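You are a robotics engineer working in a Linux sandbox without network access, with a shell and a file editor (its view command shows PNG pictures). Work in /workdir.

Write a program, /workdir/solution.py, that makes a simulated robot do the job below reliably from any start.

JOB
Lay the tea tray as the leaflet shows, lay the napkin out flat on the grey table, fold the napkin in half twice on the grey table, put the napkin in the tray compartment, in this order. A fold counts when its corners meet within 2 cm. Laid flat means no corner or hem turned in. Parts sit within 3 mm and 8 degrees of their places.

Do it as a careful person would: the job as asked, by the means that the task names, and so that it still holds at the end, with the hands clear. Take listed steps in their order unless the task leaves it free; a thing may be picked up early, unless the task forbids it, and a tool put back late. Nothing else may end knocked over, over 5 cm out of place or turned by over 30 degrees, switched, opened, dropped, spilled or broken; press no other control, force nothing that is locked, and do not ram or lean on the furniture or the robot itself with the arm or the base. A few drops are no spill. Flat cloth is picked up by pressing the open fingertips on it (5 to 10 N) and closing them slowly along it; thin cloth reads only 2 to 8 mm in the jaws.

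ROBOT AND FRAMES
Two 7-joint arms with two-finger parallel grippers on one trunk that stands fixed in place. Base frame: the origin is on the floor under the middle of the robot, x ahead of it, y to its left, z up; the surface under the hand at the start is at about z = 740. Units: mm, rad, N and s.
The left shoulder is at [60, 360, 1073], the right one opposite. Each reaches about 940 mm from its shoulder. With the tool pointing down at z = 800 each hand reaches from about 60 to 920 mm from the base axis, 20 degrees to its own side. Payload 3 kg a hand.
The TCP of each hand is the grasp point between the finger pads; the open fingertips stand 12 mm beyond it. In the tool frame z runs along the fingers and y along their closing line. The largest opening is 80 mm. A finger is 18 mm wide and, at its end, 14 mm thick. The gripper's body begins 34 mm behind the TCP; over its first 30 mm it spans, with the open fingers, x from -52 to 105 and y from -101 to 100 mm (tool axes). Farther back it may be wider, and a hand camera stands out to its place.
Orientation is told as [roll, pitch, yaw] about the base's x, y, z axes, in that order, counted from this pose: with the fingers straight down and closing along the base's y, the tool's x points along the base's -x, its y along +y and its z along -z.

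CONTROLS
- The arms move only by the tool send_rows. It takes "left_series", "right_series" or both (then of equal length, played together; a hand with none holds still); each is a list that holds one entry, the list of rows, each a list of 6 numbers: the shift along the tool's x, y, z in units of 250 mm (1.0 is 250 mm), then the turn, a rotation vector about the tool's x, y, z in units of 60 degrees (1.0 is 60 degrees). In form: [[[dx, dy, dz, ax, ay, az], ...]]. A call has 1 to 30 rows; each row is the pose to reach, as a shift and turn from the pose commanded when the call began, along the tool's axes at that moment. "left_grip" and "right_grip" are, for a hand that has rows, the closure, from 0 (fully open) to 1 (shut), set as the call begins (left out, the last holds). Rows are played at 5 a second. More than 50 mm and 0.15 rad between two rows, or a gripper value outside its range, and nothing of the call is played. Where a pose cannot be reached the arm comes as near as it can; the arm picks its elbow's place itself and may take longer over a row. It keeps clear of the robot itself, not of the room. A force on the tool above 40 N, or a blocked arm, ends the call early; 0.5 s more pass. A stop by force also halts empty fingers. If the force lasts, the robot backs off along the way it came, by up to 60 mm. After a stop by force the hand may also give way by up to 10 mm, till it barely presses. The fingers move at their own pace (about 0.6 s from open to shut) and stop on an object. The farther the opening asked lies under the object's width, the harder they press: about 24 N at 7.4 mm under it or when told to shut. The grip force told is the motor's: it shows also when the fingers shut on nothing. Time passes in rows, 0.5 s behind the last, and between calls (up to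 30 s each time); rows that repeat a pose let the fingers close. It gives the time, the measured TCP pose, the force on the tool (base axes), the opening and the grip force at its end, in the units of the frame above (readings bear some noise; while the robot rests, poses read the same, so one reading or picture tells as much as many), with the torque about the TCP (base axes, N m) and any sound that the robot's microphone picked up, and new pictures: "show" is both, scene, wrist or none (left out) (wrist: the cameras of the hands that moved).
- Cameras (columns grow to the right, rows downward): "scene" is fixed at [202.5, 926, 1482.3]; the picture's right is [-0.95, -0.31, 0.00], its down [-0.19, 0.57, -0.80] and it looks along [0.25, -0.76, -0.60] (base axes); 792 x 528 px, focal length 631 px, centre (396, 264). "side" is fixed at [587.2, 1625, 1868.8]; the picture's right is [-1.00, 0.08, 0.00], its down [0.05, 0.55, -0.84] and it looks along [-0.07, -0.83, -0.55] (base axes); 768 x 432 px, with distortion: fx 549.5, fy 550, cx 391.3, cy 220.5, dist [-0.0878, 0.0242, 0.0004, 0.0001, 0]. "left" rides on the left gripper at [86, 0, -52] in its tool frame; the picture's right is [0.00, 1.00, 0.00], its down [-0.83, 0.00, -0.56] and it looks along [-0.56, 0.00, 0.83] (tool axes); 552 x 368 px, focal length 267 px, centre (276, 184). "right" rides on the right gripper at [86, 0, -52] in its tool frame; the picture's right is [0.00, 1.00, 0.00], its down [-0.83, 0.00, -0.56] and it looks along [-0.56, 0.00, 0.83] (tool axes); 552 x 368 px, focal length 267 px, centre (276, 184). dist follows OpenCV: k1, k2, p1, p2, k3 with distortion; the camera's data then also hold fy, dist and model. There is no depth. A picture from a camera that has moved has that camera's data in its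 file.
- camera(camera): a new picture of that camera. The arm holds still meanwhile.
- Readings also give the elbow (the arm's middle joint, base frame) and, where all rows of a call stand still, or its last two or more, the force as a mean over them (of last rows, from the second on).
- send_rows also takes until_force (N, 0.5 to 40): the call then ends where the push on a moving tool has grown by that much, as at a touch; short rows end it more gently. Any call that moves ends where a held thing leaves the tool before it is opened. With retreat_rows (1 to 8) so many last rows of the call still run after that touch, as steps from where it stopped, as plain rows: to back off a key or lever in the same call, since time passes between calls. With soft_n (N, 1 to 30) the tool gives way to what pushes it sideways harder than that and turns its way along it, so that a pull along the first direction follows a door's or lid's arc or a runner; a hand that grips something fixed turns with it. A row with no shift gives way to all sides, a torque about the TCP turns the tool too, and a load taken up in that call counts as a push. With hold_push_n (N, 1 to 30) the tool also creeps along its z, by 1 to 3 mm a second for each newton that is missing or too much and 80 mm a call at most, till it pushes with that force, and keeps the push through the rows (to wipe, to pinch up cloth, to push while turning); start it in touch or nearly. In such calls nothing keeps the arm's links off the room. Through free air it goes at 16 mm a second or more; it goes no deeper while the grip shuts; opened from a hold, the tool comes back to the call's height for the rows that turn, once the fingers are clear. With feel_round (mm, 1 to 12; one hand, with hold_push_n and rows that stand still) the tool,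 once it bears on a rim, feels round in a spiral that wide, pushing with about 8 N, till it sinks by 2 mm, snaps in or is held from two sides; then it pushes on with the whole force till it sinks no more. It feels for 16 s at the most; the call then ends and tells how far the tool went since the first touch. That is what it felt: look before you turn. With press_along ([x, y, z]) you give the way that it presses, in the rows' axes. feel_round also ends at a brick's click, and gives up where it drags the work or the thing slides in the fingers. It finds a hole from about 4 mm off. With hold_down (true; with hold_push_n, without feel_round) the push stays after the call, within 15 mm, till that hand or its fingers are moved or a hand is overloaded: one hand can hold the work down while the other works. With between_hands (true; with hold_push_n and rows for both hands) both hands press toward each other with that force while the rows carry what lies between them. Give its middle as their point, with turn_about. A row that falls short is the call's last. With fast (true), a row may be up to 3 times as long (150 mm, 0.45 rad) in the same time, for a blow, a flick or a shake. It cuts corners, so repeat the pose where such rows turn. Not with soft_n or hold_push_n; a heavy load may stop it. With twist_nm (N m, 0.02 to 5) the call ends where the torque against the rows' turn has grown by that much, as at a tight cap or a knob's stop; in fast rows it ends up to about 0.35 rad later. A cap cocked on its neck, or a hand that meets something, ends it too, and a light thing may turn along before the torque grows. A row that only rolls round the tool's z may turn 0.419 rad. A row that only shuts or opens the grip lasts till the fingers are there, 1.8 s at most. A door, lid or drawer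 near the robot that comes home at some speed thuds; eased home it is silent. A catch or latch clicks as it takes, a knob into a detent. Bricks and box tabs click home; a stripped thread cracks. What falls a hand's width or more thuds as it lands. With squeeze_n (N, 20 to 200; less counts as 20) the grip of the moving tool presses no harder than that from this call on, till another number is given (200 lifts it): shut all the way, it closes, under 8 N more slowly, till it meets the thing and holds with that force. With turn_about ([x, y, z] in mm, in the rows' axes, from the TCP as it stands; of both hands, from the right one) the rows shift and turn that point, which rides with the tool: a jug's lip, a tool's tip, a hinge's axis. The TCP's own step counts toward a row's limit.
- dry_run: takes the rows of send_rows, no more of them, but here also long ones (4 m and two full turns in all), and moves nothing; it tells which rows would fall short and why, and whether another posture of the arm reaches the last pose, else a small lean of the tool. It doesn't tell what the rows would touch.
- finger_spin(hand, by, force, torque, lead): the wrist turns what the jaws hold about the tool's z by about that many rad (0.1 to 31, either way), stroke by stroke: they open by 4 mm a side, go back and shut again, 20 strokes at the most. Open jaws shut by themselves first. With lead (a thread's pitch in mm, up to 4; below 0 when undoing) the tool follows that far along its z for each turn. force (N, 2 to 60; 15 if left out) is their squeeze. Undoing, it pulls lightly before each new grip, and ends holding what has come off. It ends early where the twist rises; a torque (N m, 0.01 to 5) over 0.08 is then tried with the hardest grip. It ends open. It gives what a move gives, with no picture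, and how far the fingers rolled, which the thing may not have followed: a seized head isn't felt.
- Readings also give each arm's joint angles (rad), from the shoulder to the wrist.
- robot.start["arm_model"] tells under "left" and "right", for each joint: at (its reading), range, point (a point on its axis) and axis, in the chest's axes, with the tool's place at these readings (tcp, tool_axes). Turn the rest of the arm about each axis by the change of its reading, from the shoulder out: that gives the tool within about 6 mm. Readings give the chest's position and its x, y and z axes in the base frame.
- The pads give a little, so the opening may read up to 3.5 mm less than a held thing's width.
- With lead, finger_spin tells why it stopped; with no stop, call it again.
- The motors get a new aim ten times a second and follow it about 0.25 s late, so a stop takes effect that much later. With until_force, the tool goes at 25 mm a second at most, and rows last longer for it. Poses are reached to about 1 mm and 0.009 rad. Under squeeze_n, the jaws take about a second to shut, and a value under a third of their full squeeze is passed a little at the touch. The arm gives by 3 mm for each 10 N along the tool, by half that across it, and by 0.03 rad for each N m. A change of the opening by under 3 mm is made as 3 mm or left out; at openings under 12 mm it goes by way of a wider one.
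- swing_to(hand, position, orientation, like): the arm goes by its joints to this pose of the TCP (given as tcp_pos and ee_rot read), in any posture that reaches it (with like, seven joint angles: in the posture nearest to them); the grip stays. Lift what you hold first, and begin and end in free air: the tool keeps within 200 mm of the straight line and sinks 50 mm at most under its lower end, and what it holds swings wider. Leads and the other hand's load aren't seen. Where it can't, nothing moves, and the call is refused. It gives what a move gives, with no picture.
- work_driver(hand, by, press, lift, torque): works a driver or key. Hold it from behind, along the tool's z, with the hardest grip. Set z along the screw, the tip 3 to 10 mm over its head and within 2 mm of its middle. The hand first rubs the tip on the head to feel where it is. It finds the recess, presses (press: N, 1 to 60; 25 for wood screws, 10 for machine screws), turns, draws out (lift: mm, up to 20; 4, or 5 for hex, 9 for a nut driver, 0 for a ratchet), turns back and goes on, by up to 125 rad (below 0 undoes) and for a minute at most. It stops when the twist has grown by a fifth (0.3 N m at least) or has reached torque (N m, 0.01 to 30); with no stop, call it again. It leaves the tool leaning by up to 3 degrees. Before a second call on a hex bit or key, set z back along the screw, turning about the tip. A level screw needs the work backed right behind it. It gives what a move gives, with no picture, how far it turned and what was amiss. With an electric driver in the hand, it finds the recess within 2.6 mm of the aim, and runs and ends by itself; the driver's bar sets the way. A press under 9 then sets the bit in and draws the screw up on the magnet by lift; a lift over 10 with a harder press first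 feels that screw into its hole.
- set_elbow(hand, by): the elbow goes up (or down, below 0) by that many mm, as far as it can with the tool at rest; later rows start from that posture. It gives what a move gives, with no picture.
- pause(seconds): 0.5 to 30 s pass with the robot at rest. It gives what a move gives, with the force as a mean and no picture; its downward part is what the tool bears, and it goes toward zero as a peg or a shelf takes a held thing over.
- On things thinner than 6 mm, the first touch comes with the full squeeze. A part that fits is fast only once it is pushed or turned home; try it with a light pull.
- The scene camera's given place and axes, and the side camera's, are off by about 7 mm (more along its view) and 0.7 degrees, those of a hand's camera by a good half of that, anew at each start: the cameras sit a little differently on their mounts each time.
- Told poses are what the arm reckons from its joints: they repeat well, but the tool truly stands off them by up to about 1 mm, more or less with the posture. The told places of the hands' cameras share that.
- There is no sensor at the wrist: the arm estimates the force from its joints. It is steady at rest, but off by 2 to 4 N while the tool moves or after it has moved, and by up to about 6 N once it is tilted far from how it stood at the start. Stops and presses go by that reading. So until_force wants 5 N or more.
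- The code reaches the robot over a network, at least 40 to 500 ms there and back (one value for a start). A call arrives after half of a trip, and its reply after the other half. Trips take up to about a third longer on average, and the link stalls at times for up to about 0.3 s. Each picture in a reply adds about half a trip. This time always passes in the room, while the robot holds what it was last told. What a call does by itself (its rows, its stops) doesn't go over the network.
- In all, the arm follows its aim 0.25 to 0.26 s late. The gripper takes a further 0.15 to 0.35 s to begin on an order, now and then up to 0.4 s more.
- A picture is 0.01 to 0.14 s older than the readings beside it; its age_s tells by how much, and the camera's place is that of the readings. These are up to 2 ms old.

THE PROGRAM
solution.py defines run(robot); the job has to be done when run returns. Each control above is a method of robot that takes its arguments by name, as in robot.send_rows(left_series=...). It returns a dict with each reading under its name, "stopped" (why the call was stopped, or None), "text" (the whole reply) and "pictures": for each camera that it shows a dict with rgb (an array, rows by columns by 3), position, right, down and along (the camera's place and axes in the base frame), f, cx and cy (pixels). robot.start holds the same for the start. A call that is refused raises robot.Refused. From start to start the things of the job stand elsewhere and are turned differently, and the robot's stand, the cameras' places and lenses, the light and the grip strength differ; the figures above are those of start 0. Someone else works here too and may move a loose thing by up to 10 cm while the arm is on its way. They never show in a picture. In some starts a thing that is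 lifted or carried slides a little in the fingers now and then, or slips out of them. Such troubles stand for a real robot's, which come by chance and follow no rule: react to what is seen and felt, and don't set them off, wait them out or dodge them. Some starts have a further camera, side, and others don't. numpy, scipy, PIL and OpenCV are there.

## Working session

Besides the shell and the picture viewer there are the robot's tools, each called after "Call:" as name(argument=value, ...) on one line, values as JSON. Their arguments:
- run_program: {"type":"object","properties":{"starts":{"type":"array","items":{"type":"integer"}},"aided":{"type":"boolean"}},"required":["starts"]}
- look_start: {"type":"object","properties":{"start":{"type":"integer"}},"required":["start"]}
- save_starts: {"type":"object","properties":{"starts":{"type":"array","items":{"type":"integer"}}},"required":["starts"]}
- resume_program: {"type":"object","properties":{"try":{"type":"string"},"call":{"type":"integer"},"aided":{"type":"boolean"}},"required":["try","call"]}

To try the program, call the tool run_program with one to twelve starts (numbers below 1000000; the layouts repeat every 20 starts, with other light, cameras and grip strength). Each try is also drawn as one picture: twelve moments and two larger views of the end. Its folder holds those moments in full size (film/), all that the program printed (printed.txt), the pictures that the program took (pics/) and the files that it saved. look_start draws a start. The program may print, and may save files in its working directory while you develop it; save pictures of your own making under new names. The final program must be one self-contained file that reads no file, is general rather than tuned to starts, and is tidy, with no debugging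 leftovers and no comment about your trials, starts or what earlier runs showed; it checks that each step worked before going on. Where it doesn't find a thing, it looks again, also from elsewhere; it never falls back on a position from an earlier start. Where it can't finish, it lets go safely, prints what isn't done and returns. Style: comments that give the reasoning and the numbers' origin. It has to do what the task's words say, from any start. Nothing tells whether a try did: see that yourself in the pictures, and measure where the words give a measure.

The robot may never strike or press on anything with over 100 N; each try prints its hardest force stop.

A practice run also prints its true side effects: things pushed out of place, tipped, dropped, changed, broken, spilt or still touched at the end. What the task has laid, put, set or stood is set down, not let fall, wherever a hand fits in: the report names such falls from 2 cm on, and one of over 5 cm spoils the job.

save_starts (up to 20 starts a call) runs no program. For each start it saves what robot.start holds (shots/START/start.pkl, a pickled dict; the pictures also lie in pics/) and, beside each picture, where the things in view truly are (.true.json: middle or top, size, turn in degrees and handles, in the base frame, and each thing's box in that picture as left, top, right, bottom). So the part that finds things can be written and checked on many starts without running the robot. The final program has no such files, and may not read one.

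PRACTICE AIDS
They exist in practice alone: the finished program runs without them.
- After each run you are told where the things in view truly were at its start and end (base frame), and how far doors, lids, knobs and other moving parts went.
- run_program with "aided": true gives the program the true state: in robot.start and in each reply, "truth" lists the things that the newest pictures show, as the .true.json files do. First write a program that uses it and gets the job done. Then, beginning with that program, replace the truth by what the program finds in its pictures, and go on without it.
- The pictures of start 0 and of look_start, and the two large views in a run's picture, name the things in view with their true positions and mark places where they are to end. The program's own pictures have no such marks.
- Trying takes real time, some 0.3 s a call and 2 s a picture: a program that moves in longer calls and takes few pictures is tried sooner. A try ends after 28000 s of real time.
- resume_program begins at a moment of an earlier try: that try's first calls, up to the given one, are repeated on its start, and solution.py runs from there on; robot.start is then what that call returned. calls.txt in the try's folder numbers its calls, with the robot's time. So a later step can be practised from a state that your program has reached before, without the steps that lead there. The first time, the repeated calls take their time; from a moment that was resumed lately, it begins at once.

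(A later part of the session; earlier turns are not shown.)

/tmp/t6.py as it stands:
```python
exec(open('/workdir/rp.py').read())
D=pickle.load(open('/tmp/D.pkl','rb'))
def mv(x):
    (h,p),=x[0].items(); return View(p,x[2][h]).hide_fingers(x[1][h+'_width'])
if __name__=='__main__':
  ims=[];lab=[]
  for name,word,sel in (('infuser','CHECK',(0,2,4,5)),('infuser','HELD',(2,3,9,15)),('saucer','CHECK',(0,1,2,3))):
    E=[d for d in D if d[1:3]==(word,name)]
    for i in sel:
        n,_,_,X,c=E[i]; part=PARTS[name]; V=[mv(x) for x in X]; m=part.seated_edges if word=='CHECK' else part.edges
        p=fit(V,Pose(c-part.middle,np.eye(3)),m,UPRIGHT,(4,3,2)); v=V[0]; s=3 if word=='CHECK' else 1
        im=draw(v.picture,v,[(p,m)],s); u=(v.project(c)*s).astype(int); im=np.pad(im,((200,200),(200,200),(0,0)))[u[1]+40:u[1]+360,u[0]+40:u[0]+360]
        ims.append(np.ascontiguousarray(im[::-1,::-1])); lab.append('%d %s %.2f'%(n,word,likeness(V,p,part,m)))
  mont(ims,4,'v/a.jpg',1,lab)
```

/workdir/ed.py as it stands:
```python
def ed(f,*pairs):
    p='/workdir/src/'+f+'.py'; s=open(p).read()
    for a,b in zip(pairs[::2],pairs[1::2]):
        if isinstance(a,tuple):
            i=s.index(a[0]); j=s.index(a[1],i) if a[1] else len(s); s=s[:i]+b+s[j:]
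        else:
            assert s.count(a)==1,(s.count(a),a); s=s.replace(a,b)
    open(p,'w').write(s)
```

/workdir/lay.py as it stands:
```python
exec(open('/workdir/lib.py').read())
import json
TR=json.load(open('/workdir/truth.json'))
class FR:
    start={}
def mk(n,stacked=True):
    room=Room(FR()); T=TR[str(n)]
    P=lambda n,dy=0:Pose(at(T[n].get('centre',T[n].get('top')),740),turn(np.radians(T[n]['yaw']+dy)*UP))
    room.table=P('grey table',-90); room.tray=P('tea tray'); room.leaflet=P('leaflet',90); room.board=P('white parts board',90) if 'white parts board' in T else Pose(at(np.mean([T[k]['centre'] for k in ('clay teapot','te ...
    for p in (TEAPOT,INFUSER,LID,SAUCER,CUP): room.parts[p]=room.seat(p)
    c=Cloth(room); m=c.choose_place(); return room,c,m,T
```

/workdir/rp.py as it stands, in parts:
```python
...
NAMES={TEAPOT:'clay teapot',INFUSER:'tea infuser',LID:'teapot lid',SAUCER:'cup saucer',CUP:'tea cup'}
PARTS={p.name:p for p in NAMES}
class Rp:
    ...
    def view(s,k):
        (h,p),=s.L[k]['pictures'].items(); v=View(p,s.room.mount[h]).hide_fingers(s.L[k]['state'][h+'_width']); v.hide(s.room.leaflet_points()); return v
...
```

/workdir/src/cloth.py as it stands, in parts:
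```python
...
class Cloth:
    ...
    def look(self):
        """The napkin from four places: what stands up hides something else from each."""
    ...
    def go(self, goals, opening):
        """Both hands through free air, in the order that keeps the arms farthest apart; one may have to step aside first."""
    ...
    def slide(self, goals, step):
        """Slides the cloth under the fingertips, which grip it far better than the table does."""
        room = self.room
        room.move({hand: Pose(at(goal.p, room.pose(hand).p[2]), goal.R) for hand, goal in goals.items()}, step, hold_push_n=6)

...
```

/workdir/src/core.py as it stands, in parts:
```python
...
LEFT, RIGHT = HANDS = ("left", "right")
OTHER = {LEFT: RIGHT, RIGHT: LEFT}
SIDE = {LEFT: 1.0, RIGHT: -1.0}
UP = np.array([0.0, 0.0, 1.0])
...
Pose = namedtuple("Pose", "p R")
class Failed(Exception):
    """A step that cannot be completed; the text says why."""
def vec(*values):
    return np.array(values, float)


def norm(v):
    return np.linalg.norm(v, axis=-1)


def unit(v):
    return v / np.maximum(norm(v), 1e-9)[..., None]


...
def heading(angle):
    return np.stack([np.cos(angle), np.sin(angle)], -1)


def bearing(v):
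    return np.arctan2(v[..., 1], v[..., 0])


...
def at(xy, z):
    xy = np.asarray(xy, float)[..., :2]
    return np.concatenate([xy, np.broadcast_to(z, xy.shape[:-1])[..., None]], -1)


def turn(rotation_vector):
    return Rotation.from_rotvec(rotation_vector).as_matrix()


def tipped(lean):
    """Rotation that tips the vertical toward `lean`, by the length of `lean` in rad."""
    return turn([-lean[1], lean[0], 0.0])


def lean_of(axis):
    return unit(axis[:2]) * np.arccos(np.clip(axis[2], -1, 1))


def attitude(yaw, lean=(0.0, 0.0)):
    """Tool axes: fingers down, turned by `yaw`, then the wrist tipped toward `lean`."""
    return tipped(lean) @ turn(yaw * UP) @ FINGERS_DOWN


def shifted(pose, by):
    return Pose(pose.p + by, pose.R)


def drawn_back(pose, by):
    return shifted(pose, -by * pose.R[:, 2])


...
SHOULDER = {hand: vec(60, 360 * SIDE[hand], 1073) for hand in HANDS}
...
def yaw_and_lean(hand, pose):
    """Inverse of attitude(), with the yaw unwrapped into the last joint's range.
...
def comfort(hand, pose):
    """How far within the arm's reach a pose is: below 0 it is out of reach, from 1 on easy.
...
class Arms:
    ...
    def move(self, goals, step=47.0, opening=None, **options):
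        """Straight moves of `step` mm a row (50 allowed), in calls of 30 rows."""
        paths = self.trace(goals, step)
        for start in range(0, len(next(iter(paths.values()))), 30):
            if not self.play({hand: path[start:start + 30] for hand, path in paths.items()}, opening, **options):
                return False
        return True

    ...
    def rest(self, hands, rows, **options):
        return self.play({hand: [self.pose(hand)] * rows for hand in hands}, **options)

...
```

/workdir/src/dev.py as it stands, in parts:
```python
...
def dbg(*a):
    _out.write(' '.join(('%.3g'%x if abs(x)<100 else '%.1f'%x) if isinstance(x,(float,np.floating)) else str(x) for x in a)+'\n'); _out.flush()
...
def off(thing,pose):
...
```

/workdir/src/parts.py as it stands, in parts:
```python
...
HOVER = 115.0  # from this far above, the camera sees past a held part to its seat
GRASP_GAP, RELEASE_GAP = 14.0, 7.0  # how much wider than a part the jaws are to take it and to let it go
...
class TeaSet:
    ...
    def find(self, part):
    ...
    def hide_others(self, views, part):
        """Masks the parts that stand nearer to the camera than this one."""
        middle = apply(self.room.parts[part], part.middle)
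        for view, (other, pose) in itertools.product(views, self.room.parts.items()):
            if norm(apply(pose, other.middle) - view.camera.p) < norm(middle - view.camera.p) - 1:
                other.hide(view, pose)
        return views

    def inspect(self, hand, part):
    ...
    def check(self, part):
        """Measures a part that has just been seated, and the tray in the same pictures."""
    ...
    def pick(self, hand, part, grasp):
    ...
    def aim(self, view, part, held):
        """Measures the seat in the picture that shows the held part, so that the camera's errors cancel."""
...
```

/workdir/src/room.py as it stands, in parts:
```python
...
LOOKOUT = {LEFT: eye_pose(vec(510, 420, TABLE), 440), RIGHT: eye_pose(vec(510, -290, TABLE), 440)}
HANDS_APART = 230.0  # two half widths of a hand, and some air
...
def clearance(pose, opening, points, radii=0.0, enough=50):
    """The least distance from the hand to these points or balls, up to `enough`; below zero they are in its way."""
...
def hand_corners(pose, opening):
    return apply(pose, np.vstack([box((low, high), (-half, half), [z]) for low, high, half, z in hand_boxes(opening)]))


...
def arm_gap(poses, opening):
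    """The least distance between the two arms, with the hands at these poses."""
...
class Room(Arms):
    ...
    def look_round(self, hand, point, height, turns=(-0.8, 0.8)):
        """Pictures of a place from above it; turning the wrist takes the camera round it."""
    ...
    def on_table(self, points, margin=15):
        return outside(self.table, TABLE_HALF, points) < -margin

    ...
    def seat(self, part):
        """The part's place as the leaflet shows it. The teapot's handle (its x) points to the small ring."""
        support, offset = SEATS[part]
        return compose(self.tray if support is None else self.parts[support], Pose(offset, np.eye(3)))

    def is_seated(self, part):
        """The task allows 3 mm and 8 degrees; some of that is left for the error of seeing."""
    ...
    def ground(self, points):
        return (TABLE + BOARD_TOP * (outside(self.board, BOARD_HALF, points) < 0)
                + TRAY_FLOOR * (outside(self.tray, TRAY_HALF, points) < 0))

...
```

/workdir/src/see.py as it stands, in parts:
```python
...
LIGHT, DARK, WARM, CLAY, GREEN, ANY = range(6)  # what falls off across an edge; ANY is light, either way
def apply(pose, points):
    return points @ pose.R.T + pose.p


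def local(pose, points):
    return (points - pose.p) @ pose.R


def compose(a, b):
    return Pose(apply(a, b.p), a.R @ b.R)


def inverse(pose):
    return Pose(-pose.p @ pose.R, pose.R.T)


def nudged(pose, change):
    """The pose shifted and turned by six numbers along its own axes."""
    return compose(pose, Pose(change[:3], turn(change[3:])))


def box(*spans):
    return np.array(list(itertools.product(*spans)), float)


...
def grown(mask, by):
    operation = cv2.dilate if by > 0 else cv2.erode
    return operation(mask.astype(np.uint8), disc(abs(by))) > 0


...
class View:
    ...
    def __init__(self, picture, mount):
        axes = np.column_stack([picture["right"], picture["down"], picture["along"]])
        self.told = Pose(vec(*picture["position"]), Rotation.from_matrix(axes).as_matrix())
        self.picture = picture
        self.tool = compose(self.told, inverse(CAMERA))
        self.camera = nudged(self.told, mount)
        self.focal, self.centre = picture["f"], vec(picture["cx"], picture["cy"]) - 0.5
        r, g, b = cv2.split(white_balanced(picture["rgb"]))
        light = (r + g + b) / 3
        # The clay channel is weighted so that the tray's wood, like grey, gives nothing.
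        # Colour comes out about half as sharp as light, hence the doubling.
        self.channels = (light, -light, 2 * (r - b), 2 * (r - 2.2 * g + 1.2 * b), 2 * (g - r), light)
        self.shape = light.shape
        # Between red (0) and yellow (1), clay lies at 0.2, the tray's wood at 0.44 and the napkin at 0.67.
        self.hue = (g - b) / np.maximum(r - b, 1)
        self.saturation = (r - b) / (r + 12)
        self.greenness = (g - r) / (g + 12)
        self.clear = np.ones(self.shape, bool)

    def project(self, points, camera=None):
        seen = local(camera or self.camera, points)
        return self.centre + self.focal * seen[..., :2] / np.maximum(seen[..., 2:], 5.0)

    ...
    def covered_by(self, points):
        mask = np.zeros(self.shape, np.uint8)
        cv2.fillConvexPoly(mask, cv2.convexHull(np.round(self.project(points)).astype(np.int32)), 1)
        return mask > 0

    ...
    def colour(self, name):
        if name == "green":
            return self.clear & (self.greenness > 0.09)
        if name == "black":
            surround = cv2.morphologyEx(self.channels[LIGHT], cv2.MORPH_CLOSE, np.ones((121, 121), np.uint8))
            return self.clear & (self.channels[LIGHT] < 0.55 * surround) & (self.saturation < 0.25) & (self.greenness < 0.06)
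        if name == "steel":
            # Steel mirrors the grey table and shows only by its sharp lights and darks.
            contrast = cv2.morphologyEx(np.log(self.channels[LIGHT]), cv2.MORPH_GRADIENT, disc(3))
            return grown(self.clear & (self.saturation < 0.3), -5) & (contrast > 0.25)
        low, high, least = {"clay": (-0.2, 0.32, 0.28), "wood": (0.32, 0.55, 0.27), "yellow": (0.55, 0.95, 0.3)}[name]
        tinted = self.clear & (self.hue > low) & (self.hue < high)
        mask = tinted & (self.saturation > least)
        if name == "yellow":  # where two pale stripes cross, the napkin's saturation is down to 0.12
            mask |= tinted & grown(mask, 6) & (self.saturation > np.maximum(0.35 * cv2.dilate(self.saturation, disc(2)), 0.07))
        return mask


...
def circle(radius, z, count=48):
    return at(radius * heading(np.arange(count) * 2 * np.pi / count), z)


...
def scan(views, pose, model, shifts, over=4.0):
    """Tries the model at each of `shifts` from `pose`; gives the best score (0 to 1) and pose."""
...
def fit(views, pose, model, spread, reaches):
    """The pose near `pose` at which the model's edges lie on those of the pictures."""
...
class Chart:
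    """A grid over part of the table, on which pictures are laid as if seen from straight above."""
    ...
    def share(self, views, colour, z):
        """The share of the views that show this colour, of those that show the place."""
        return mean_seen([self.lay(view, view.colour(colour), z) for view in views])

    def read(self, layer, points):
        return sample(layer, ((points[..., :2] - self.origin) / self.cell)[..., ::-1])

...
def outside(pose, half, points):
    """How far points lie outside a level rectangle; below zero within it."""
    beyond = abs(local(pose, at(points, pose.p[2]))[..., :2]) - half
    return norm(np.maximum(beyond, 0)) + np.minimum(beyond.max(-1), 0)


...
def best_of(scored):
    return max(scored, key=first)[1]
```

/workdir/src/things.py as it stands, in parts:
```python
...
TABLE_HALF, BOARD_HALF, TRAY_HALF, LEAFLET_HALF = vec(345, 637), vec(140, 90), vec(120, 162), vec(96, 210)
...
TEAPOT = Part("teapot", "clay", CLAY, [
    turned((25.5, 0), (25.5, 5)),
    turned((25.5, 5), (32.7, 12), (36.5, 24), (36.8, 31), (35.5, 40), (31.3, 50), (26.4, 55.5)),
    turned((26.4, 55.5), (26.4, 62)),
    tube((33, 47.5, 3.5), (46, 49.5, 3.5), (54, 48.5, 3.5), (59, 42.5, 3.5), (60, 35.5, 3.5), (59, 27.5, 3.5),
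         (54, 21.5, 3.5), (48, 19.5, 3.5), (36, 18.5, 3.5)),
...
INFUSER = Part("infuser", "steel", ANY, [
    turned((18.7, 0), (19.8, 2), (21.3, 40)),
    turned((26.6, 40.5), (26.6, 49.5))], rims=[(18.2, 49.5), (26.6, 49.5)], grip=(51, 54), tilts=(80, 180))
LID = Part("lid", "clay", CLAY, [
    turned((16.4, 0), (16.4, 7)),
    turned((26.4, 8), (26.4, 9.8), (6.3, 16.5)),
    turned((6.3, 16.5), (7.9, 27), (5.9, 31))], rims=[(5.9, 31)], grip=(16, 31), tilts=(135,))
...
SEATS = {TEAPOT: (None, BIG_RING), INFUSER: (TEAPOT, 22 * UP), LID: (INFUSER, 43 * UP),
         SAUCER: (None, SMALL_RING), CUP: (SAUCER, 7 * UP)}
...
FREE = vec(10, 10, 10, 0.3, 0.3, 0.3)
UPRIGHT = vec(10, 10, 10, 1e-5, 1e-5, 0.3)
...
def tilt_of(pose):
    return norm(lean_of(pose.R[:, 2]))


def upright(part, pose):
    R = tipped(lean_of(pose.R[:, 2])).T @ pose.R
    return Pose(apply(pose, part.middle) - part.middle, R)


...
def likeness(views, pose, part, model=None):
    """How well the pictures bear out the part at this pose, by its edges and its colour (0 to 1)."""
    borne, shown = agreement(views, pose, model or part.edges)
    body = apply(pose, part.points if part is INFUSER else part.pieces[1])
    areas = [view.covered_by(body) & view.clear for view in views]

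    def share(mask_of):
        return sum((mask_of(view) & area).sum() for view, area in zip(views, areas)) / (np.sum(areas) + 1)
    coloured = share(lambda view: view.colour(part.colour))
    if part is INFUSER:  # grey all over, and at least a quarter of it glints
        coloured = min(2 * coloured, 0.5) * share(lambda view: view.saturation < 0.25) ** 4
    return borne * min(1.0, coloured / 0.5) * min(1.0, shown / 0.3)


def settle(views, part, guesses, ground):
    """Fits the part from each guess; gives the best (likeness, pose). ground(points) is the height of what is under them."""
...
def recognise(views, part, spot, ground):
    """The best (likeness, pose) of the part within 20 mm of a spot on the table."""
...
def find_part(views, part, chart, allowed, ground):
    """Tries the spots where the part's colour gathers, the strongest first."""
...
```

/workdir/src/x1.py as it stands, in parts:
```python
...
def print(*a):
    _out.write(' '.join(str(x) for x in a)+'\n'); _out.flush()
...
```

View /workdir/v/a.jpg

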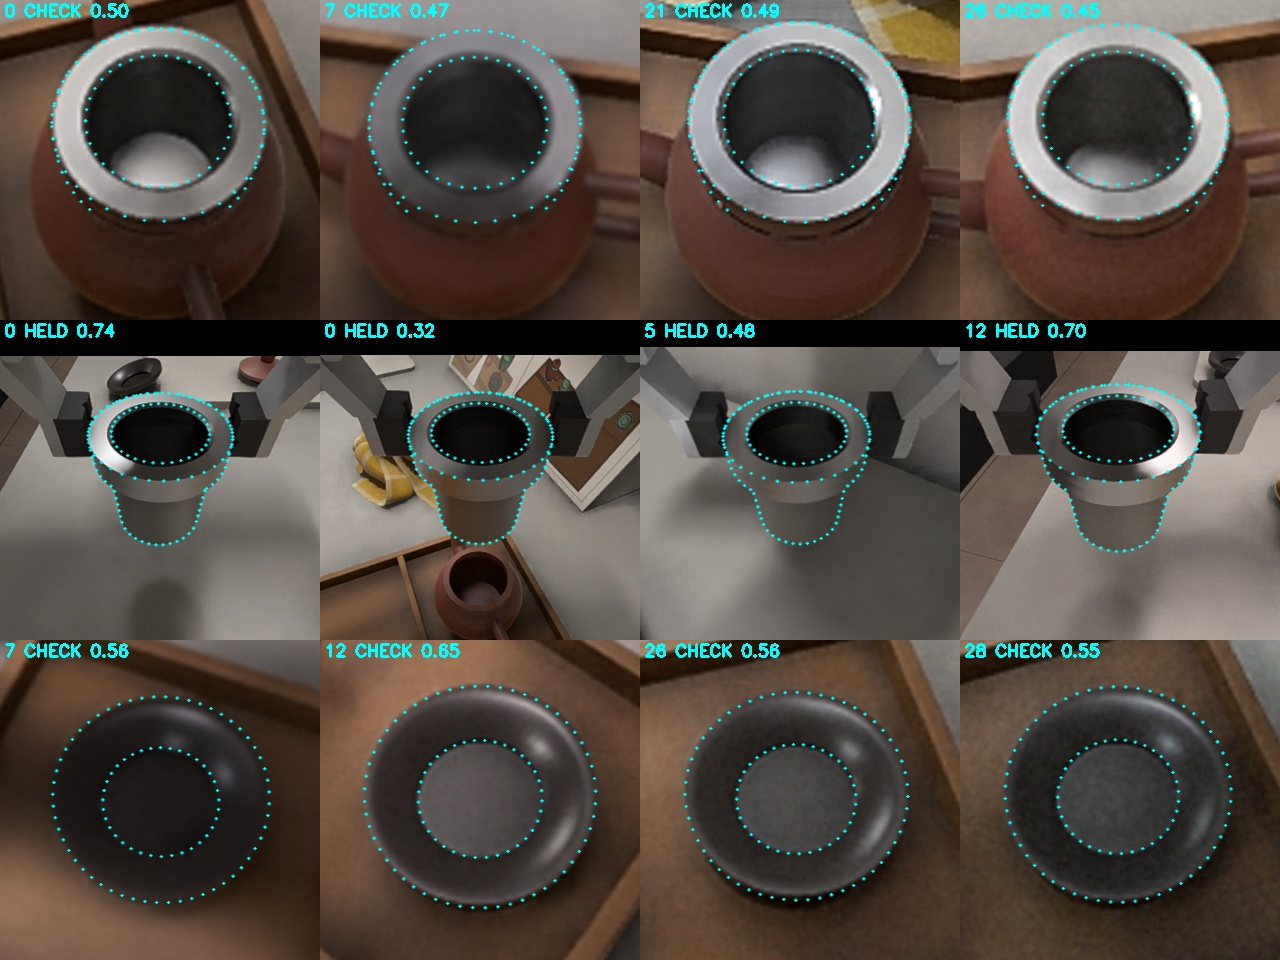

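```bash
cd /workdir; cat > /tmp/t7.py <<'E'
__name__='x'
exec(open('/tmp/t6.py').read())
from collections import defaultdict
S=defaultdict(list)
for n,word,name,X,c in D:
    part=PARTS[name]; V=[mv(x) for x in X]; m=part.seated_edges if word=='CHECK' else part.edges
    f=fit(V,Pose(c-part.middle+vec(1,-1,1),np.eye(3)),m,FREE/(3 if word=='HELD' else 1),(9,5,3,2)); p=fit(V,upright(part,f),m,UPRIGHT,(3,2))
    S[name,word].append((likeness(V,f,part,m),likeness(V,p,part,m),np.degrees(tilt_of(f)),norm(apply(f,part.middle)-c)))
for k,v in S.items(): v=np.array(v); print(k,len(v),'min',v.min(0)[:2],'med',np.median(v,0),'max',v.max(0)[2:])
E
python3 /tmp/t7.py; python3 - <<'E'
from ed import ed
ed('see','self.channels = (light, -light, 2 * (r - b)','self.channels = (light, b - 2 * r, 2 * (r - b)',
'''        # The clay channel is weighted so that the tray's wood, like grey, gives nothing.
''','''        # The dark channel counts the tray's wood as light; the clay channel gives nothing for wood or grey.
''',
'''        if name == "black":
            surround = cv2.morphologyEx(self.channels[LIGHT], cv2.MORPH_CLOSE, np.ones((121, 121), np.uint8))
            return self.clear & (self.channels[LIGHT] < 0.55 * surround) & (self.saturation < 0.25) & (self.greenness < 0.06)
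''','''        if name == "grey":
            return self.clear & (self.saturation < 0.27) & (self.greenness < 0.07)
        if name == "black":
            surround = cv2.morphologyEx(self.channels[DARK], cv2.MORPH_OPEN, np.ones((201, 201), np.uint8))
            return self.colour("grey") & (self.channels[DARK] > 0.6 * surround)
''',
'grown(self.clear & (self.saturation < 0.3), -5)','grown(self.colour("grey"), -5)',
'''        mask = np.zeros(self.shape, np.uint8)
        cv2.fillConvexPoly(mask, cv2.convexHull(np.round(self.project(points)).astype(np.int32)), 1)
''','''        mask, ahead = np.zeros(self.shape, np.uint8), points[local(self.camera, points)[:, 2] > 10]
        if len(ahead):
            cv2.fillConvexPoly(mask, cv2.convexHull(np.round(self.project(ahead)).astype(np.int32)), 1)
''')
ed('things','apply(pose, part.points if part is INFUSER else part.pieces[1])','apply(pose, part.pieces[1])',
'''    def share(mask_of):
        return sum((mask_of(view) & area).sum() for view, area in zip(views, areas)) / (np.sum(areas) + 1)
    coloured = share(lambda view: view.colour(part.colour))
    if part is INFUSER:  # grey all over, and at least a quarter of it glints
        coloured = min(2 * coloured, 0.5) * share(lambda view: view.saturation < 0.25) ** 4
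''','''    def share(colour):
        return sum((view.colour(colour) & area).sum() for view, area in zip(views, areas)) / (np.sum(areas) + 1)
    coloured = share(part.colour)
    if part is INFUSER:  # grey but for what its side mirrors, and at least a sixth of it glints
        coloured = min(3 * coloured, 0.5) * np.interp(share("grey"), (0.4, 0.8), (0, 1))
''')
E
python3 /tmp/t7.py
```

```text
('infuser', 'CHECK') 10 min [0.47 0.44] med [0.54 0.52 1.35 1.02] max [2.56 1.79]
('infuser', 'HELD') 41 min [0.25 0.25] med [0.71 0.7  0.61 1.25] max [1.88 3.45]
('infuser', 'INSPECT') 23 min [0.63 0.62] med [0.69 0.69 0.75 1.39] max [5.49 2.24]
('saucer', 'CHECK') 5 min [0.52 0.55] med [0.65 0.56 8.95 0.86] max [13.11  1.43]
('saucer', 'HELD') 20 min [0.79 0.8 ] med [0.94 0.95 0.58 1.16] max [2.45 2.49]
('saucer', 'INSPECT') 14 min [0.7 0.6] med [0.87 0.86 1.6  1.05] max [10.42  2.64]
('infuser', 'CHECK') 10 min [0.71 0.71] med [0.8  0.81 1.35 1.02] max [2.56 1.79]
('infuser', 'HELD') 41 min [0.44 0.43] med [0.72 0.72 0.61 1.25] max [1.88 3.45]
('infuser', 'INSPECT') 23 min [0.63 0.63] med [0.69 0.69 0.75 1.39] max [5.49 2.24]
('saucer', 'CHECK') 5 min [0.76 0.73] med [0.78 0.75 2.57 0.87] max [9.57 1.44]
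('saucer', 'HELD') 20 min [0.79 0.88] med [0.95 0.95 0.53 1.17] max [2.45 2.49]
('saucer', 'INSPECT') 14 min [0.75 0.71] med [0.86 0.86 1.55 1.04] max [7.66 2.65]
```

```bash
cd /workdir; cp -r src /tmp/src_053; python3 - <<'E'
from ed import ed
ed('things',
'''    rims: radius and height of circles that show from above; grip: its width and the TCP's height where it is held;
    tilts: the other angles at which it can come to rest on a level surface.
''','''    rims: radius and height of circles that show from above; holds: its width and height where the pads take it,
    first as a rule, last when it lies upside down; tilts: the other angles at which it can rest on a level surface.
''','pieces, rims, grip, tilts):','pieces, rims, holds, tilts):',
'''        self.name, self.colour, self.channel, self.pieces, self.rims, self.tilts = name, colour, channel, pieces, rims, tilts
        self.width, self.grip_height = grip
''','''        self.name, self.colour, self.channel, self.pieces = name, colour, channel, pieces
        self.rims, self.holds, self.tilts = rims, holds, tilts
''','grip=(74, 34)','holds=[(74, 31)]','grip=(51, 54)','holds=[(51, 51), (41, 16)]','grip=(16, 31)','holds=[(16, 28), (53, 9)]',
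'grip=(57, 19)','holds=[(57, 16), (57, 0)]','grip=(50, 38)','holds=[(50, 35), (47, 20)]')
ed('room','self.mount, self.parts = {}, {}','self.mount, self.parts, self.seated = {}, {}, set()',
'for part in SEATS if self.is_seated(part)}','for part in self.seated}',
'(self.is_seated(part) or not near','(part in self.seated or not near',
('    def is_seated','    def ground'),'''    def sits(self, part, mm, degrees):
        """Whether the part is within these limits of its seat."""
        error = compose(inverse(self.seat(part)), self.parts[part])
        shift, twist = apply(error, part.middle) - part.middle, abs(bearing(error.R[:, 0])) * (part is TEAPOT)
        return max(norm(shift[:2]), abs(shift[2])) < mm and max(tilt_of(error), twist) < np.radians(degrees)

''',
'def obstacles(self, but=None):','def obstacles(self, *but):',
'of everything that stands up from the table, and of the wall at its right end.','of the wall at the table\'s right end and of all that stands on the table, but for the things named.',
'but == "napkin"','"napkin" in but','if part is not but)','if part not in but)')
ed('cloth','obstacles(but="napkin")','obstacles("napkin")')
ed('parts',('def grips(part):','    # ------------------------------------------------------------ seeing'),'''Held = namedtuple("Held", "hand part width pose")  # the pose is the part's, in the tool frame


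def grips(part, tilt):
    """The width between the pads, and the tool's possible poses in the part's frame for each pitch about the closing line."""
    spins = np.radians([0, 15, -15, 30, -30, 180, 165, 195, 150, 210] if part is TEAPOT else np.arange(0, 360, 15))
    # The teapot is too tall for the palm to be pitched over it, and the lid's knob leaves the fingertips little room.
    pitches = {TEAPOT: [0], LID: [0, 0.15, 0.3, 0.45]}.get(part, np.arange(0, 1, 0.15))
    width, height = part.holds[0]
    if tilt > 1.9:
        pitches, (width, height) = tilt + np.arange(-0.9, 1, 0.15), part.holds[-1]
    # The pads' middle is 3 mm beyond the TCP.
    return width, {pitch: [drawn_back(Pose(height * UP, attitude(spin, pitch * heading(spin))), 3) for spin in spins]
                   for pitch in np.outer(pitches, (1, -1)).flat}


class TeaSet:
    """Lays the tray. The right hand seats every part; one it cannot take upright is first stood on the table for it."""

    def __init__(self, room):
        self.room = room
        self.held = None

    def lay(self):
        tries, trouble = Counter(), "it would not sit right"
        while part := next((part for part in SEATS if part not in self.room.seated), None):
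            tries[part] += 1
            if tries[part] > 14:
                raise Failed(f"the {part.name} is not in its place: {trouble}")
            try:
                self.advance(part)
            except Failed as failure:
                trouble = str(failure)
                dbg("FAILED", trouble)

    def advance(self, part):
        """Brings the part one move nearer to its seat."""
        room = self.room
        self.put_aside()
        self.find(part)
        self.inspect(RIGHT if room.parts[part].p[1] < LOOKOUT[LEFT].p[1] - HANDS_APART else LEFT, part)
        if room.sits(part, 5, 15) and self.check(part):
            return
        hand, grasp, width, spot = self.plan(part)
        room.go(OTHER[hand], LOOKOUT[OTHER[hand]])
        self.pick(hand, part, grasp, width)
        self.place(spot)
        if spot is None:
            self.check(part)

    def still_held(self):
        if self.held and self.room.width(self.held.hand) < self.held.width - 6:
            self.held = None
        return self.held

    def put_aside(self):
        """Stands a part that is still in a hand on the table."""
        if self.still_held():
            self.place(self.free_spot(self.held.hand, self.room.pose(self.held.hand).p))

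''',
('        score, pose = settle(views, part, [room.parts.pop','        dbg("INSPECT"'),'''        # From the lookout a disc looks much the same either way up, so all the ways it may lie are tried anew.
        score, pose = max(settle(views, part, [room.parts.pop(part)], room.ground),
                          recognise(views, part, middle[:2], room.ground), key=first)
        if score < 0.6:
            chart = Chart(middle, vec(150, 150), 3.0)
            score, pose = max((score, pose), find_part(views, part, chart, room.on_table(chart.points), room.ground), key=first)
''',
('    def check(self, part):','    # ------------------------------------------------------------ handling'),'''    def check(self, part, mm=2.6, degrees=3.5):
        """Measures whether a part sits in its seat. The task allows 3 mm; caught on the seat's rim it tilts by 4 degrees."""
        room = self.room
        views = self.hide_others(room.look_round(RIGHT, apply(room.parts[part], part.middle), HOVER + 35, (-0.6, 0.6)), part)
        free = fit(views, room.parts[part], part.seated_edges, FREE, (9, 5, 3, 2))
        level = fit(views, upright(part, free), part.seated_edges, UPRIGHT, (3, 2))
        free_score, level_score = (likeness(views, pose, part, part.seated_edges) for pose in (free, level))
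        room.parts[part] = level if level_score > 0.85 * free_score else free
        dbg("CHECK", part.name, free_score, level_score, off(part, free), off(part, level), "seat", local(room.seat(part), room.parts[part].p), room.sits(part, mm, degrees))
        room.seated.discard(part)
        if max(free_score, level_score) < 0.45:
            del room.parts[part]
        elif room.sits(part, mm, degrees):
            room.seated.add(part)
        return part in room.seated

    def in_hand(self):
        """Measures the held part anew, as it may have slid between the pads; gives the view and its pose in the tool."""
        if not self.still_held():
            raise Failed("it slipped out of the fingers")
        hand, part, _, held = self.held
        view, found = self.room.look(hand), [(0.25, held)]
        slides = box(np.arange(-8, 9, 2), [0], np.arange(-4, 13, 2)) @ view.tool.R.T
        for swing in (None, 0, 0.2, -0.2, 0.45, -0.45):
            guess = compose(nudged(view.tool, vec(0, 0, 0, 0, swing or 0, 0)), held)
            if swing is not None:
                guess = scan([view], guess, part.edges, slides, over=7)[1]
            pose = fit([view], guess, part.edges, FREE / 3, (8, 4, 3, 2))
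            # Only a knock swings it about the closing line, so that has to fit far better than a slide.
            found.append((likeness([view], pose, part) * (0.55 if swing else 1), compose(inverse(view.tool), pose)))
            if found[-1][0] > 0.65:
                break
        dbg("HELD", part.name, vec(*map(first, found[1:])) * 100, "slid", apply(best_of(found), part.middle) - apply(held, part.middle), off(part, compose(view.tool, best_of(found))))
        self.held = self.held._replace(pose=best_of(found))
        return view, self.held.pose

    # ------------------------------------------------------------ planning

    def merit(self, hand, pose, opening, obstacles):
        """How good a pose is to take or leave a part at; minus infinity if the hand cannot be there."""
        lean = norm(lean_of(-pose.R[:, 2]))
        if lean > 1.1 or SIDE[hand] * (pose.p[1] - LOOKOUT[OTHER[hand]].p[1]) < HANDS_APART:
            return -np.inf
        ease = min(comfort(hand, p) for p in (pose, drawn_back(pose, HOVER)))
        corners = hand_corners(pose, opening)
        heights = corners[:, 2] - self.room.ground(corners)  # the first four are the fingertips'
        room = min(clearance(pose, opening, obstacles), 3 * heights[:4].min(), heights[4:].min() - 2, 16)
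        return np.sqrt(room) + ease - 2 * lean ** 2 - 0.1 * yaw_and_lean(hand, pose)[2] if room > 1 and ease > 0 else -np.inf

    def leave_pose(self, held, spot):
        """The best (merit, tool pose) that puts the held part in its seat, or on a spot as nearly upright as the hand can."""
        room, part, tool = self.room, held.part, inverse(held.pose)
        place = room.seat(part) if spot is None else Pose(spot, np.eye(3))
        obstacles = room.obstacles(part, "napkin")
        if spot is None:  # what lies right under the part is its seat, not in the way
            obstacles = obstacles[norm((obstacles - place.p)[:, :2]) > 30]
        spins = [0] if part is TEAPOT and spot is None else np.radians(np.arange(0, 360, 10))
        for tilt in [0] if spot is None else sorted(np.linspace(-np.pi, np.pi, 37), key=abs):
            R = turn(tilt * tool.R[:, 1])
            lying = compose(Pose(at(-R @ part.middle, -(part.points @ R[2]).min()), R), tool)
            poses = [compose(nudged(place, vec(0, 0, 0, 0, 0, spin)), lying) for spin in spins]
            merit, pose = max(((self.merit(held.hand, pose, held.width + RELEASE_GAP, obstacles), pose) for pose in poses), key=first)
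            if merit > -np.inf:
                return merit - 12 * abs(tilt), pose
        return -np.inf, None

    def free_spot(self, hand, near):
        """Level ground with room around it, that this hand and the right one both reach."""
        room = self.room
        spots = room.chart.points[::4, ::4].reshape(-1, 2)
        good = (outside(room.table, TABLE_HALF, spots) < -65) & (abs(outside(room.board, BOARD_HALF, spots)) > 36)
        good &= outside(room.tray, TRAY_HALF, spots) > 0
        for reacher in (hand, RIGHT):
            good &= abs(norm(spots - SHOULDER[reacher][:2]) - 540) < 195
            good &= SIDE[reacher] * (spots[:, 1] - LOOKOUT[OTHER[reacher]].p[1]) > HANDS_APART + 10
        if not good.any():
            raise Failed("there is no room to stand it on the table")
        spots = spots[good]
        room_round = np.minimum(cKDTree(room.obstacles()[:, :2]).query(spots)[0], -outside(room.table, TABLE_HALF, spots))
        spot = spots[np.argmax(np.minimum(room_round, 100) - 0.05 * norm(spots - near[:2]))]
        return at(spot, room.ground(spot))

    def options(self, part, hand, spot, obstacles):
        """The ways, each with its merit, in which a hand can take the part to a spot."""
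        pose = self.room.parts[part]
        if part is not TEAPOT:  # a round part has no front; this way one closing line is level
            pose = Pose(pose.p, tipped(lean_of(pose.R[:, 2])) @ turn(bearing(pose.R[:, 2]) * UP))
        width, by_pitch = grips(part, tilt_of(pose))
        for pitch, tools in by_pitch.items():
            leaving = None
            for tool in tools if spot is not None or (pitch == 0 and tilt_of(pose) < 0.6) else []:
                taking = self.merit(hand, compose(pose, tool), min(width + GRASP_GAP, 80), obstacles)
                if taking > -np.inf:
                    if leaving is None or part is TEAPOT:
                        leaving = self.leave_pose(Held(hand, part, width, inverse(tool)), spot)[0]
                    if leaving > -np.inf:
                        yield taking + leaving, (hand, compose(pose, tool), width, spot)

    def plan(self, part):
        """The hand, its pose on the part, the part's width there, and the spot to stand it on (None: its seat)."""
        room = self.room
        for obstacles in (room.obstacles(part), room.obstacles(part, "napkin")):  # at a pinch the napkin gives way
            for moves in ([(RIGHT, None)], ((hand, self.free_spot(hand, room.parts[part].p)) for hand in HANDS)):
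                if options := [option for move in moves for option in self.options(part, *move, obstacles)]:
                    dbg("PLAN", part.name, best_of(options)[::3], max(options, key=first)[0], yaw_and_lean(*best_of(options)[:2]))
                    return best_of(options)
        raise Failed("no hand can take it as it lies")

''',
('    def pick(self','    def aim('),'''    def pick(self, hand, part, grasp, width):
        room = self.room
        room.go(hand, drawn_back(grasp, HOVER), opening=80)
        # Someone may have moved the part meanwhile: look once more above it, and again round it before closing.
        for back, options in ((50, {"opening": width + GRASP_GAP}), (0, {"until_force": 8}), (0, None)):
            view = self.hide_others([room.look(hand)], part)[0]
            seen = fit([view], room.parts[part], part.edges, vec(3, 3, 0.3, 1e-5, 1e-5, 1e-5), (9, 5, 3))
            dbg("NEAR", back, likeness([view], seen, part), seen.p - room.parts[part].p)
            there = likeness([view], seen, part) > 0.3 and norm(seen.p - room.parts[part].p) < 6
            if not there or (options and not room.move({hand: [drawn_back(grasp, back)] * 2}, step=30, **options)):
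                room.move({hand: drawn_back(grasp, HOVER)}, step=20)
                raise Failed("it is not where the fingers came to take it")
        room.rest([hand], 3, opening=0)
        if abs(room.width(hand) - width + 1) > 4.5:
            room.rest([hand], 2, opening=max(room.width(hand), width) + RELEASE_GAP)
            room.move({hand: drawn_back(grasp, HOVER)}, step=20)
            raise Failed("the fingers did not close on it")
        self.held = Held(hand, part, width, compose(inverse(room.pose(hand)), room.parts.pop(part)))
        room.false_leads = []
        room.move({hand: shifted(drawn_back(room.pose(hand), 25), 15 * UP)}, step=15)

    def place(self, spot):
        """Stands the held part on `spot`, or with None in its seat."""
        room, (hand, part, width, _) = self.room, self.held
        held = self.in_hand()[1]
        goal = self.leave_pose(self.held, spot)[1]
        if goal is None:
            raise Failed("it has shifted too far in the fingers")
        place = compose(goal, held)
        room.go(hand, shifted(goal, (HOVER if spot is None else 40) * UP), load=apply(held, part.points))
        view, held = self.in_hand()
        if spot is None:
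            self.aim(view, part, held)
            place = room.seat(part) if part is TEAPOT else Pose(room.seat(part).p, place.R)
        goal = compose(place, inverse(held))
        # Stop just above the seat's rim, so that the last move is short and hence exact.
        entry = shifted(goal, (12 + (part.pieces[0][:, 2].max() if spot is None else 0)) * UP)
        room.move({hand: [entry] * 2}, step=20)
        if self.still_held():
            room.move({hand: shifted(goal, -6 * UP)}, step=2.5, until_force=6)
        standing = compose(room.pose(hand), held)
        dbg("DOWN", part.name, standing.p - place.p)
        if not self.still_held() or (spot is None and standing.p[2] > place.p[2] + 5.5):
            room.move({hand: shifted(entry, 20 * UP)}, step=15)
            raise Failed("it does not go into its seat" if self.held else "it slipped out of the fingers")
        room.rest([hand], 2, opening=width + RELEASE_GAP)
        self.held, room.parts[part] = None, standing
        room.move({hand: [drawn_back(room.pose(hand), back) for back in (10, 30, 75)]}, step=25)

''',
'''            room.parts.pop(support, None)
''','''            room.seated.discard(support)
''')
E
grep -n "is_seated\|holding\|\.width\b[^(]" src/*.py | grep -v "x0\|x1" | cut -c1-140
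cat > /tmp/t8.py <<'E'
exec(open('/workdir/rp.py').read())
import time
def lying(part,xy,tilt,b,ground):
    R=tipped(np.radians(tilt)*heading(b)) if part is not TEAPOT else turn(b*UP)@turn([np.radians(tilt),0,0])
    return Pose(at(xy-(R@part.middle)[:2],ground-(part.points@R[2]).min()),R)
def scene(n):
    room,c,m,T=mk(n); room.parts={}
    room.napkin=at(vec(*T['napkin']['centre'])+np.vstack([circle(r,0) for r in (20,50,80,100)]),765)
    for part,name in NAMES.items():
        if name not in T: continue
        t=T[name]; c=vec(*t['centre'])
        if 5<t['tilt']<40:
            g=vec(*(outside(room.board,BOARD_HALF,c+d)-outside(room.board,BOARD_HALF,c-d) for d in np.eye(3)[:2])); R=tipped(np.radians(t['tilt'])*unit(g))@turn(np.radians(t['yaw'])*UP)
        else: R=turn(np.radians(t['yaw'])*UP)@turn([np.radians(t['tilt']),0,0])
        room.parts[part]=Pose(c-R@part.middle,R)
    return room
def tell(ts,part):
    try:
        h,g,w,s=ts.plan(part); held=Held(h,part,w,compose(inverse(g),ts.room.parts[part])); m,l=ts.leave_pose(held,s)
        return '%s:%s%s lean%.2f/%.2f c%.1f t%.0f'%(part.name[:3],h[0],'S' if s is None else '',norm(lean_of(-g.R[:,2])),norm(lean_of(-l.R[:,2])),min(comfort(h,g),comfort(h,drawn_back(g,115))),np.degrees(tilt_of(compose(l,held.pose))))
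    except Failed as f: return part.name+':FAIL'
if __name__=='__main__':
  for n in range(20):
    room=scene(n); ts=TeaSet(room); out=[]; t0=time.time()
    for part in SEATS:
        if part in room.parts:
            x=tell(ts,part)
            if 'lean0.00/0.00 c1.0' not in x: out.append(x)
        room.parts[part]=room.seat(part)
    print(n,' | '.join(out),'%.0fs'%(time.time()-t0))
E
python3 /tmp/t8.py
```

```text
src/cloth.py:286:            most = max(flaw.width for flaw in own)
src/cloth.py:289:                _, width, spot, outward = min(own, key=lambda flaw: abs(flaw.width - share * most))
src/cloth.py:313:            dbg("FLAWS", [(int(f.hem), int(f.width), *f.spot.astype(int).tolist()) for f in sorted(flaws, key=lambda f: -ma
src/parts.py:60:        if self.held and self.room.width(self.held.hand) < self.held.width - 6:
src/parts.py:171:            merit, pose = max(((self.merit(held.hand, pose, held.width + RELEASE_GAP, obstacles), pose) for pose in poses),
0 sau:l lean0.14/0.45 c0.7 t0 2s
1 sau:l lean0.14/0.45 c0.2 t0 | cup:l lean0.30/0.30 c1.0 t0 3s
2 sau:l lean0.15/0.15 c0.9 t0 | cup:l lean0.30/0.30 c1.0 t0 2s
3 lid:l lean0.31/0.15 c1.0 t0 | sau:l lean0.15/0.15 c0.5 t0 | cup:l lean0.15/0.15 c1.0 t0 2s
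4 inf:l lean0.15/0.15 c1.0 t0 | lid:l lean0.15/0.15 c1.0 t0 | sau:l lean0.30/0.30 c0.4 t0 | cup:l lean0.15/0.15 c0.9 t0 2s
5 sau:l lean0.23/0.60 c0.2 t0 | cup:l lean0.15/0.15 c0.8 t0 2s
6 sau:l lean0.15/0.15 c0.4 t0 | cup:l lean0.15/0.15 c1.0 t0 2s
7 inf:l lean0.15/0.15 c1.0 t0 | lid:l lean0.15/0.15 c1.0 t0 | sau:l lean0.15/0.15 c0.2 t0 | cup:l lean0.15/0.15 c1.0 t0 4s
8 inf:l lean0.15/0.15 c1.0 t0 | sau:l lean0.15/0.15 c1.0 t0 | cup:l lean0.15/0.15 c1.0 t0 2s
9 sau:l lean0.15/0.15 c1.0 t0 | cup:l lean0.15/0.15 c0.8 t0 2s
10 sau:l lean0.26/0.60 c0.0 t0 | cup:l lean0.30/0.30 c1.0 t0 2s
11 tea:l lean0.30/0.00 c1.0 t0 | lid:l lean0.30/0.15 c1.0 t0 | sau:l lean0.15/0.15 c0.8 t0 | cup:l lean0.15/0.15 c1.0 t0 3s
12 inf:l lean0.50/0.73 c1.0 t10 | sau:l lean0.15/0.15 c1.0 t0 | cup:l lean0.38/0.75 c1.0 t0 2s
13 tea:l lean0.24/0.00 c1.0 t0 | lid:l lean0.29/0.15 c1.0 t0 | sau:l lean0.15/0.15 c0.2 t0 | cup:l lean0.83/0.30 c0.5 t0 2s
14 tea:l lean0.23/0.00 c1.0 t0 | lid:l lean0.45/0.45 c1.0 t0 | sau:l lean0.15/0.15 c0.5 t0 | cup:l lean0.72/0.45 c1.0 t0 2s
15 lid:l lean0.33/0.15 c1.0 t0 2s
16 inf:l lean0.55/0.90 c0.9 t0 | sau:l lean0.19/0.45 c0.4 t0 2s
17 inf:l lean0.15/0.15 c1.0 t0 | lid:l lean0.15/0.15 c1.0 t0 | sau:l lean0.30/0.30 c0.4 t0 | cup:l lean0.30/0.30 c0.8 t0 2s
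18 sau:l lean0.15/0.15 c1.0 t0 | cup:FAIL 3s
19 cup:l lean0.15/0.15 c1.0 t0 3s
```

```bash
cd /workdir; python3 - <<'E'
from ed import ed
ed('things',
'''    rims: radius and height of circles that show from above; holds: its width and height where the pads take it,
    first as a rule, last when it lies upside down; tilts: the other angles at which it can rest on a level surface.
''','''    rims: radius and height of circles that show from above; tilts: the other angles at which it can come to rest;
    holds: its width and height where the pads can take it, and how far off its axis the tool is then, least and most.
''','holds=[(74, 31)], tilts=(88,))','tilts=(88,),\n    holds=[(74, 31, 0, 0)])  # too tall for the palm to be pitched over it',
', rims=[(18.2, 49.5), (26.6, 49.5)], holds=[(51, 51), (41, 16)], tilts=(80, 180))',', rims=[(18.2, 49.5), (26.6, 49.5)], tilts=(80, 180),\n    holds=[(51, 51, 0, 99), (41, 16, 108, 234)])',
'holds=[(16, 28), (53, 9)], tilts=(135,))','tilts=(135,),\n    holds=[(16, 28, 0, 36), (53, 9, 81, 189)])',
'holds=[(57, 16), (57, 0)], tilts=(180,))','tilts=(180,),\n    holds=[(57, 16, 0, 54), (57, 0, 126, 234)])',
'holds=[(50, 35), (47, 20)], tilts=(65, 85, 180))','tilts=(65, 85, 180),\n    holds=[(50, 35, 0, 108), (48, 22, 117, 234)])',
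'pieces, rims, holds, tilts):','pieces, rims, tilts, holds):')
ed('parts',('def grips(part, tilt):','class TeaSet'),'''def grips(part):
    """For each pitch about the closing line: the pitch, the width between the pads, and the tool's poses in the part's frame."""
    spins = np.radians([0, 15, -15, 30, -30, 180, 165, 195, 150, 210] if part is TEAPOT else np.arange(0, 360, 15))
    for width, height, least, most in part.holds:
        for pitch in np.radians(np.unique(np.outer(range(least, most + 1, 9), (1, -1)))):
            # The pads' middle is 3 mm beyond the TCP.
            yield pitch, width, [drawn_back(Pose(height * UP, attitude(spin, pitch * heading(spin))), 3) for spin in spins]


''',
'''        width, by_pitch = grips(part, tilt_of(pose))
        for pitch, tools in by_pitch.items():
''','''        for pitch, width, tools in grips(part):
''',
('        lean = norm(lean_of(-pose.R[:, 2]))\n        if lean > 1.1','    def leave_pose'),'''        lean, hover = norm(lean_of(-pose.R[:, 2])), drawn_back(pose, HOVER)
        if lean > 1.1 or (ease := min(comfort(hand, pose), comfort(hand, hover))) < 0:
            return -np.inf
        if SIDE[hand] * (pose.p[1] - LOOKOUT[OTHER[hand]].p[1]) < HANDS_APART and arm_gap({**LOOKOUT, hand: hover}, 80) < 60:
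            return -np.inf
        corners = hand_corners(pose, opening)
        heights = corners[:, 2] - self.room.ground(corners)  # the first four are the fingertips'
        room = min(clearance(pose, opening, obstacles), 3 * heights[:4].min(), heights[4:].min() - 2, 16)
        return np.sqrt(room) + ease - 2 * lean ** 2 - 0.1 * yaw_and_lean(hand, pose)[2] if room > 1 else -np.inf

''')
E
python3 /tmp/t8.py | sed 's/[a-z]*:l lean0.[13][05].0.[13][05] c[01].[0-9] t0//g; s/ | / /g'; cat > /tmp/t9.py <<'E'
__name__='x'
exec(open('/tmp/t8.py').read())
rng=np.random.default_rng(int(os.sys.argv[1]))
for i in range(45):
    n=rng.integers(20); room=scene(n); part=list(SEATS)[rng.integers(5)]
    for p in SEATS:
        if p is part: break
        room.parts[p]=room.seat(p)
    tilt=rng.choice([0,*part.tilts]) if part is not TEAPOT else 0
    while 1:
        xy=vec(rng.uniform(room.table.p[0]-310,700),rng.uniform(-450,500)); pose=lying(part,xy,tilt,rng.uniform(0,6.28),room.ground(xy))
        if cKDTree(room.obstacles(part)[:,:2]).query(apply(pose,part.points)[:,:2])[0].min()>4 and norm(room.napkin[:,:2]-xy).min()>45: break
    room.parts[part]=pose; t0=time.time(); x=tell(TeaSet(room),part)
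    if tilt>100 or not x.endswith(' t0'): print(n,xy.round(),tilt,'tray%.0f'%outside(room.tray,TRAY_HALF,xy),x,'%.0fs'%(time.time()-t0))
E
python3 /tmp/t9.py 1
```

```text
0 sau:rS lean0.31/0.00 c0.3 t0 2s
1 sau:rS lean0.35/0.00 c1.0 t0 cup:l lean0.16/0.16 c0.7 t0 4s
2 sau:rS lean0.00/0.00 c0.0 t0 cup:l lean0.31/0.31 c1.0 t0 3s
3 lid:l lean0.30/0.16 c1.0 t0 sau:l lean0.16/0.16 c0.5 t0 cup:l lean0.16/0.16 c1.0 t0 4s
4 inf:l lean0.16/0.16 c1.0 t0 lid:l lean0.16/0.16 c1.0 t0 sau:r lean0.16/0.16 c0.3 t0 cup:l lean0.16/0.16 c1.0 t0 3s
5 sau:rS lean0.40/0.00 c1.0 t0 cup:l lean0.16/0.16 c0.8 t0 5s
6 sau:l lean0.16/0.16 c0.4 t0 cup:l lean0.16/0.16 c1.0 t0 5s
7 inf:l lean0.16/0.16 c1.0 t0 lid:l lean0.16/0.16 c1.0 t0 sau:l lean0.16/0.16 c0.2 t0 cup:l lean0.16/0.16 c1.0 t0 5s
8 inf:r lean0.16/0.16 c1.0 t0 cup:l lean0.16/0.16 c1.0 t0 4s
9 sau:l lean0.16/0.16 c1.0 t0 cup:l lean0.16/0.16 c0.9 t0 4s
10 sau:rS lean0.37/0.00 c1.0 t0 cup:l lean0.31/0.31 c1.0 t0 3s
11 tea:l lean0.30/0.00 c1.0 t0 lid:rS lean0.42/0.00 c1.0 t0 sau:l lean0.16/0.16 c0.9 t0 cup:l lean0.16/0.16 c1.0 t0 3s
12 inf:l lean0.30/1.10 c1.0 t0 sau:l lean0.16/0.16 c1.0 t0 cup:l lean0.35/0.79 c1.0 t0 7s
13 tea:l lean0.24/0.00 c1.0 t0 lid:l lean0.29/0.16 c1.0 t0 cup:l lean0.82/0.31 c0.5 t0 3s
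14 tea:l lean0.23/0.00 c1.0 t0 lid:l lean0.47/0.47 c1.0 t0 sau:l lean0.16/0.16 c0.5 t0 cup:l lean0.70/0.47 c1.0 t0 4s
15 lid:rS lean0.47/0.00 c0.2 t0 3s
16 inf:l lean0.39/1.10 c1.0 t0 sau:l lean0.21/0.47 c0.3 t0 3s
17 inf:l lean0.16/0.16 c1.0 t0 lid:l lean0.16/0.16 c1.0 t0 cup:l lean0.31/0.31 c0.8 t0 3s
18 sau:l lean0.16/0.16 c1.0 t0 cup:r lean0.66/0.47 c0.8 t0 5s
19 cup:l lean0.16/0.16 c1.0 t0 4s
9 [379. 451.] 135 tray444 lid:l lean0.16/0.98 c0.3 t70 1sTraceback (most recent call last):
  File "/tmp/t9.py", line 13, in <module>
    room.parts[part]=pose; t0=time.time(); x=tell(TeaSet(room),part)
                                             ~~~~^^^^^^^^^^^^^^^^^^^
  File "<string>", line 20, in tell
AttributeError: 'NoneType' object has no attribute 'R'
```

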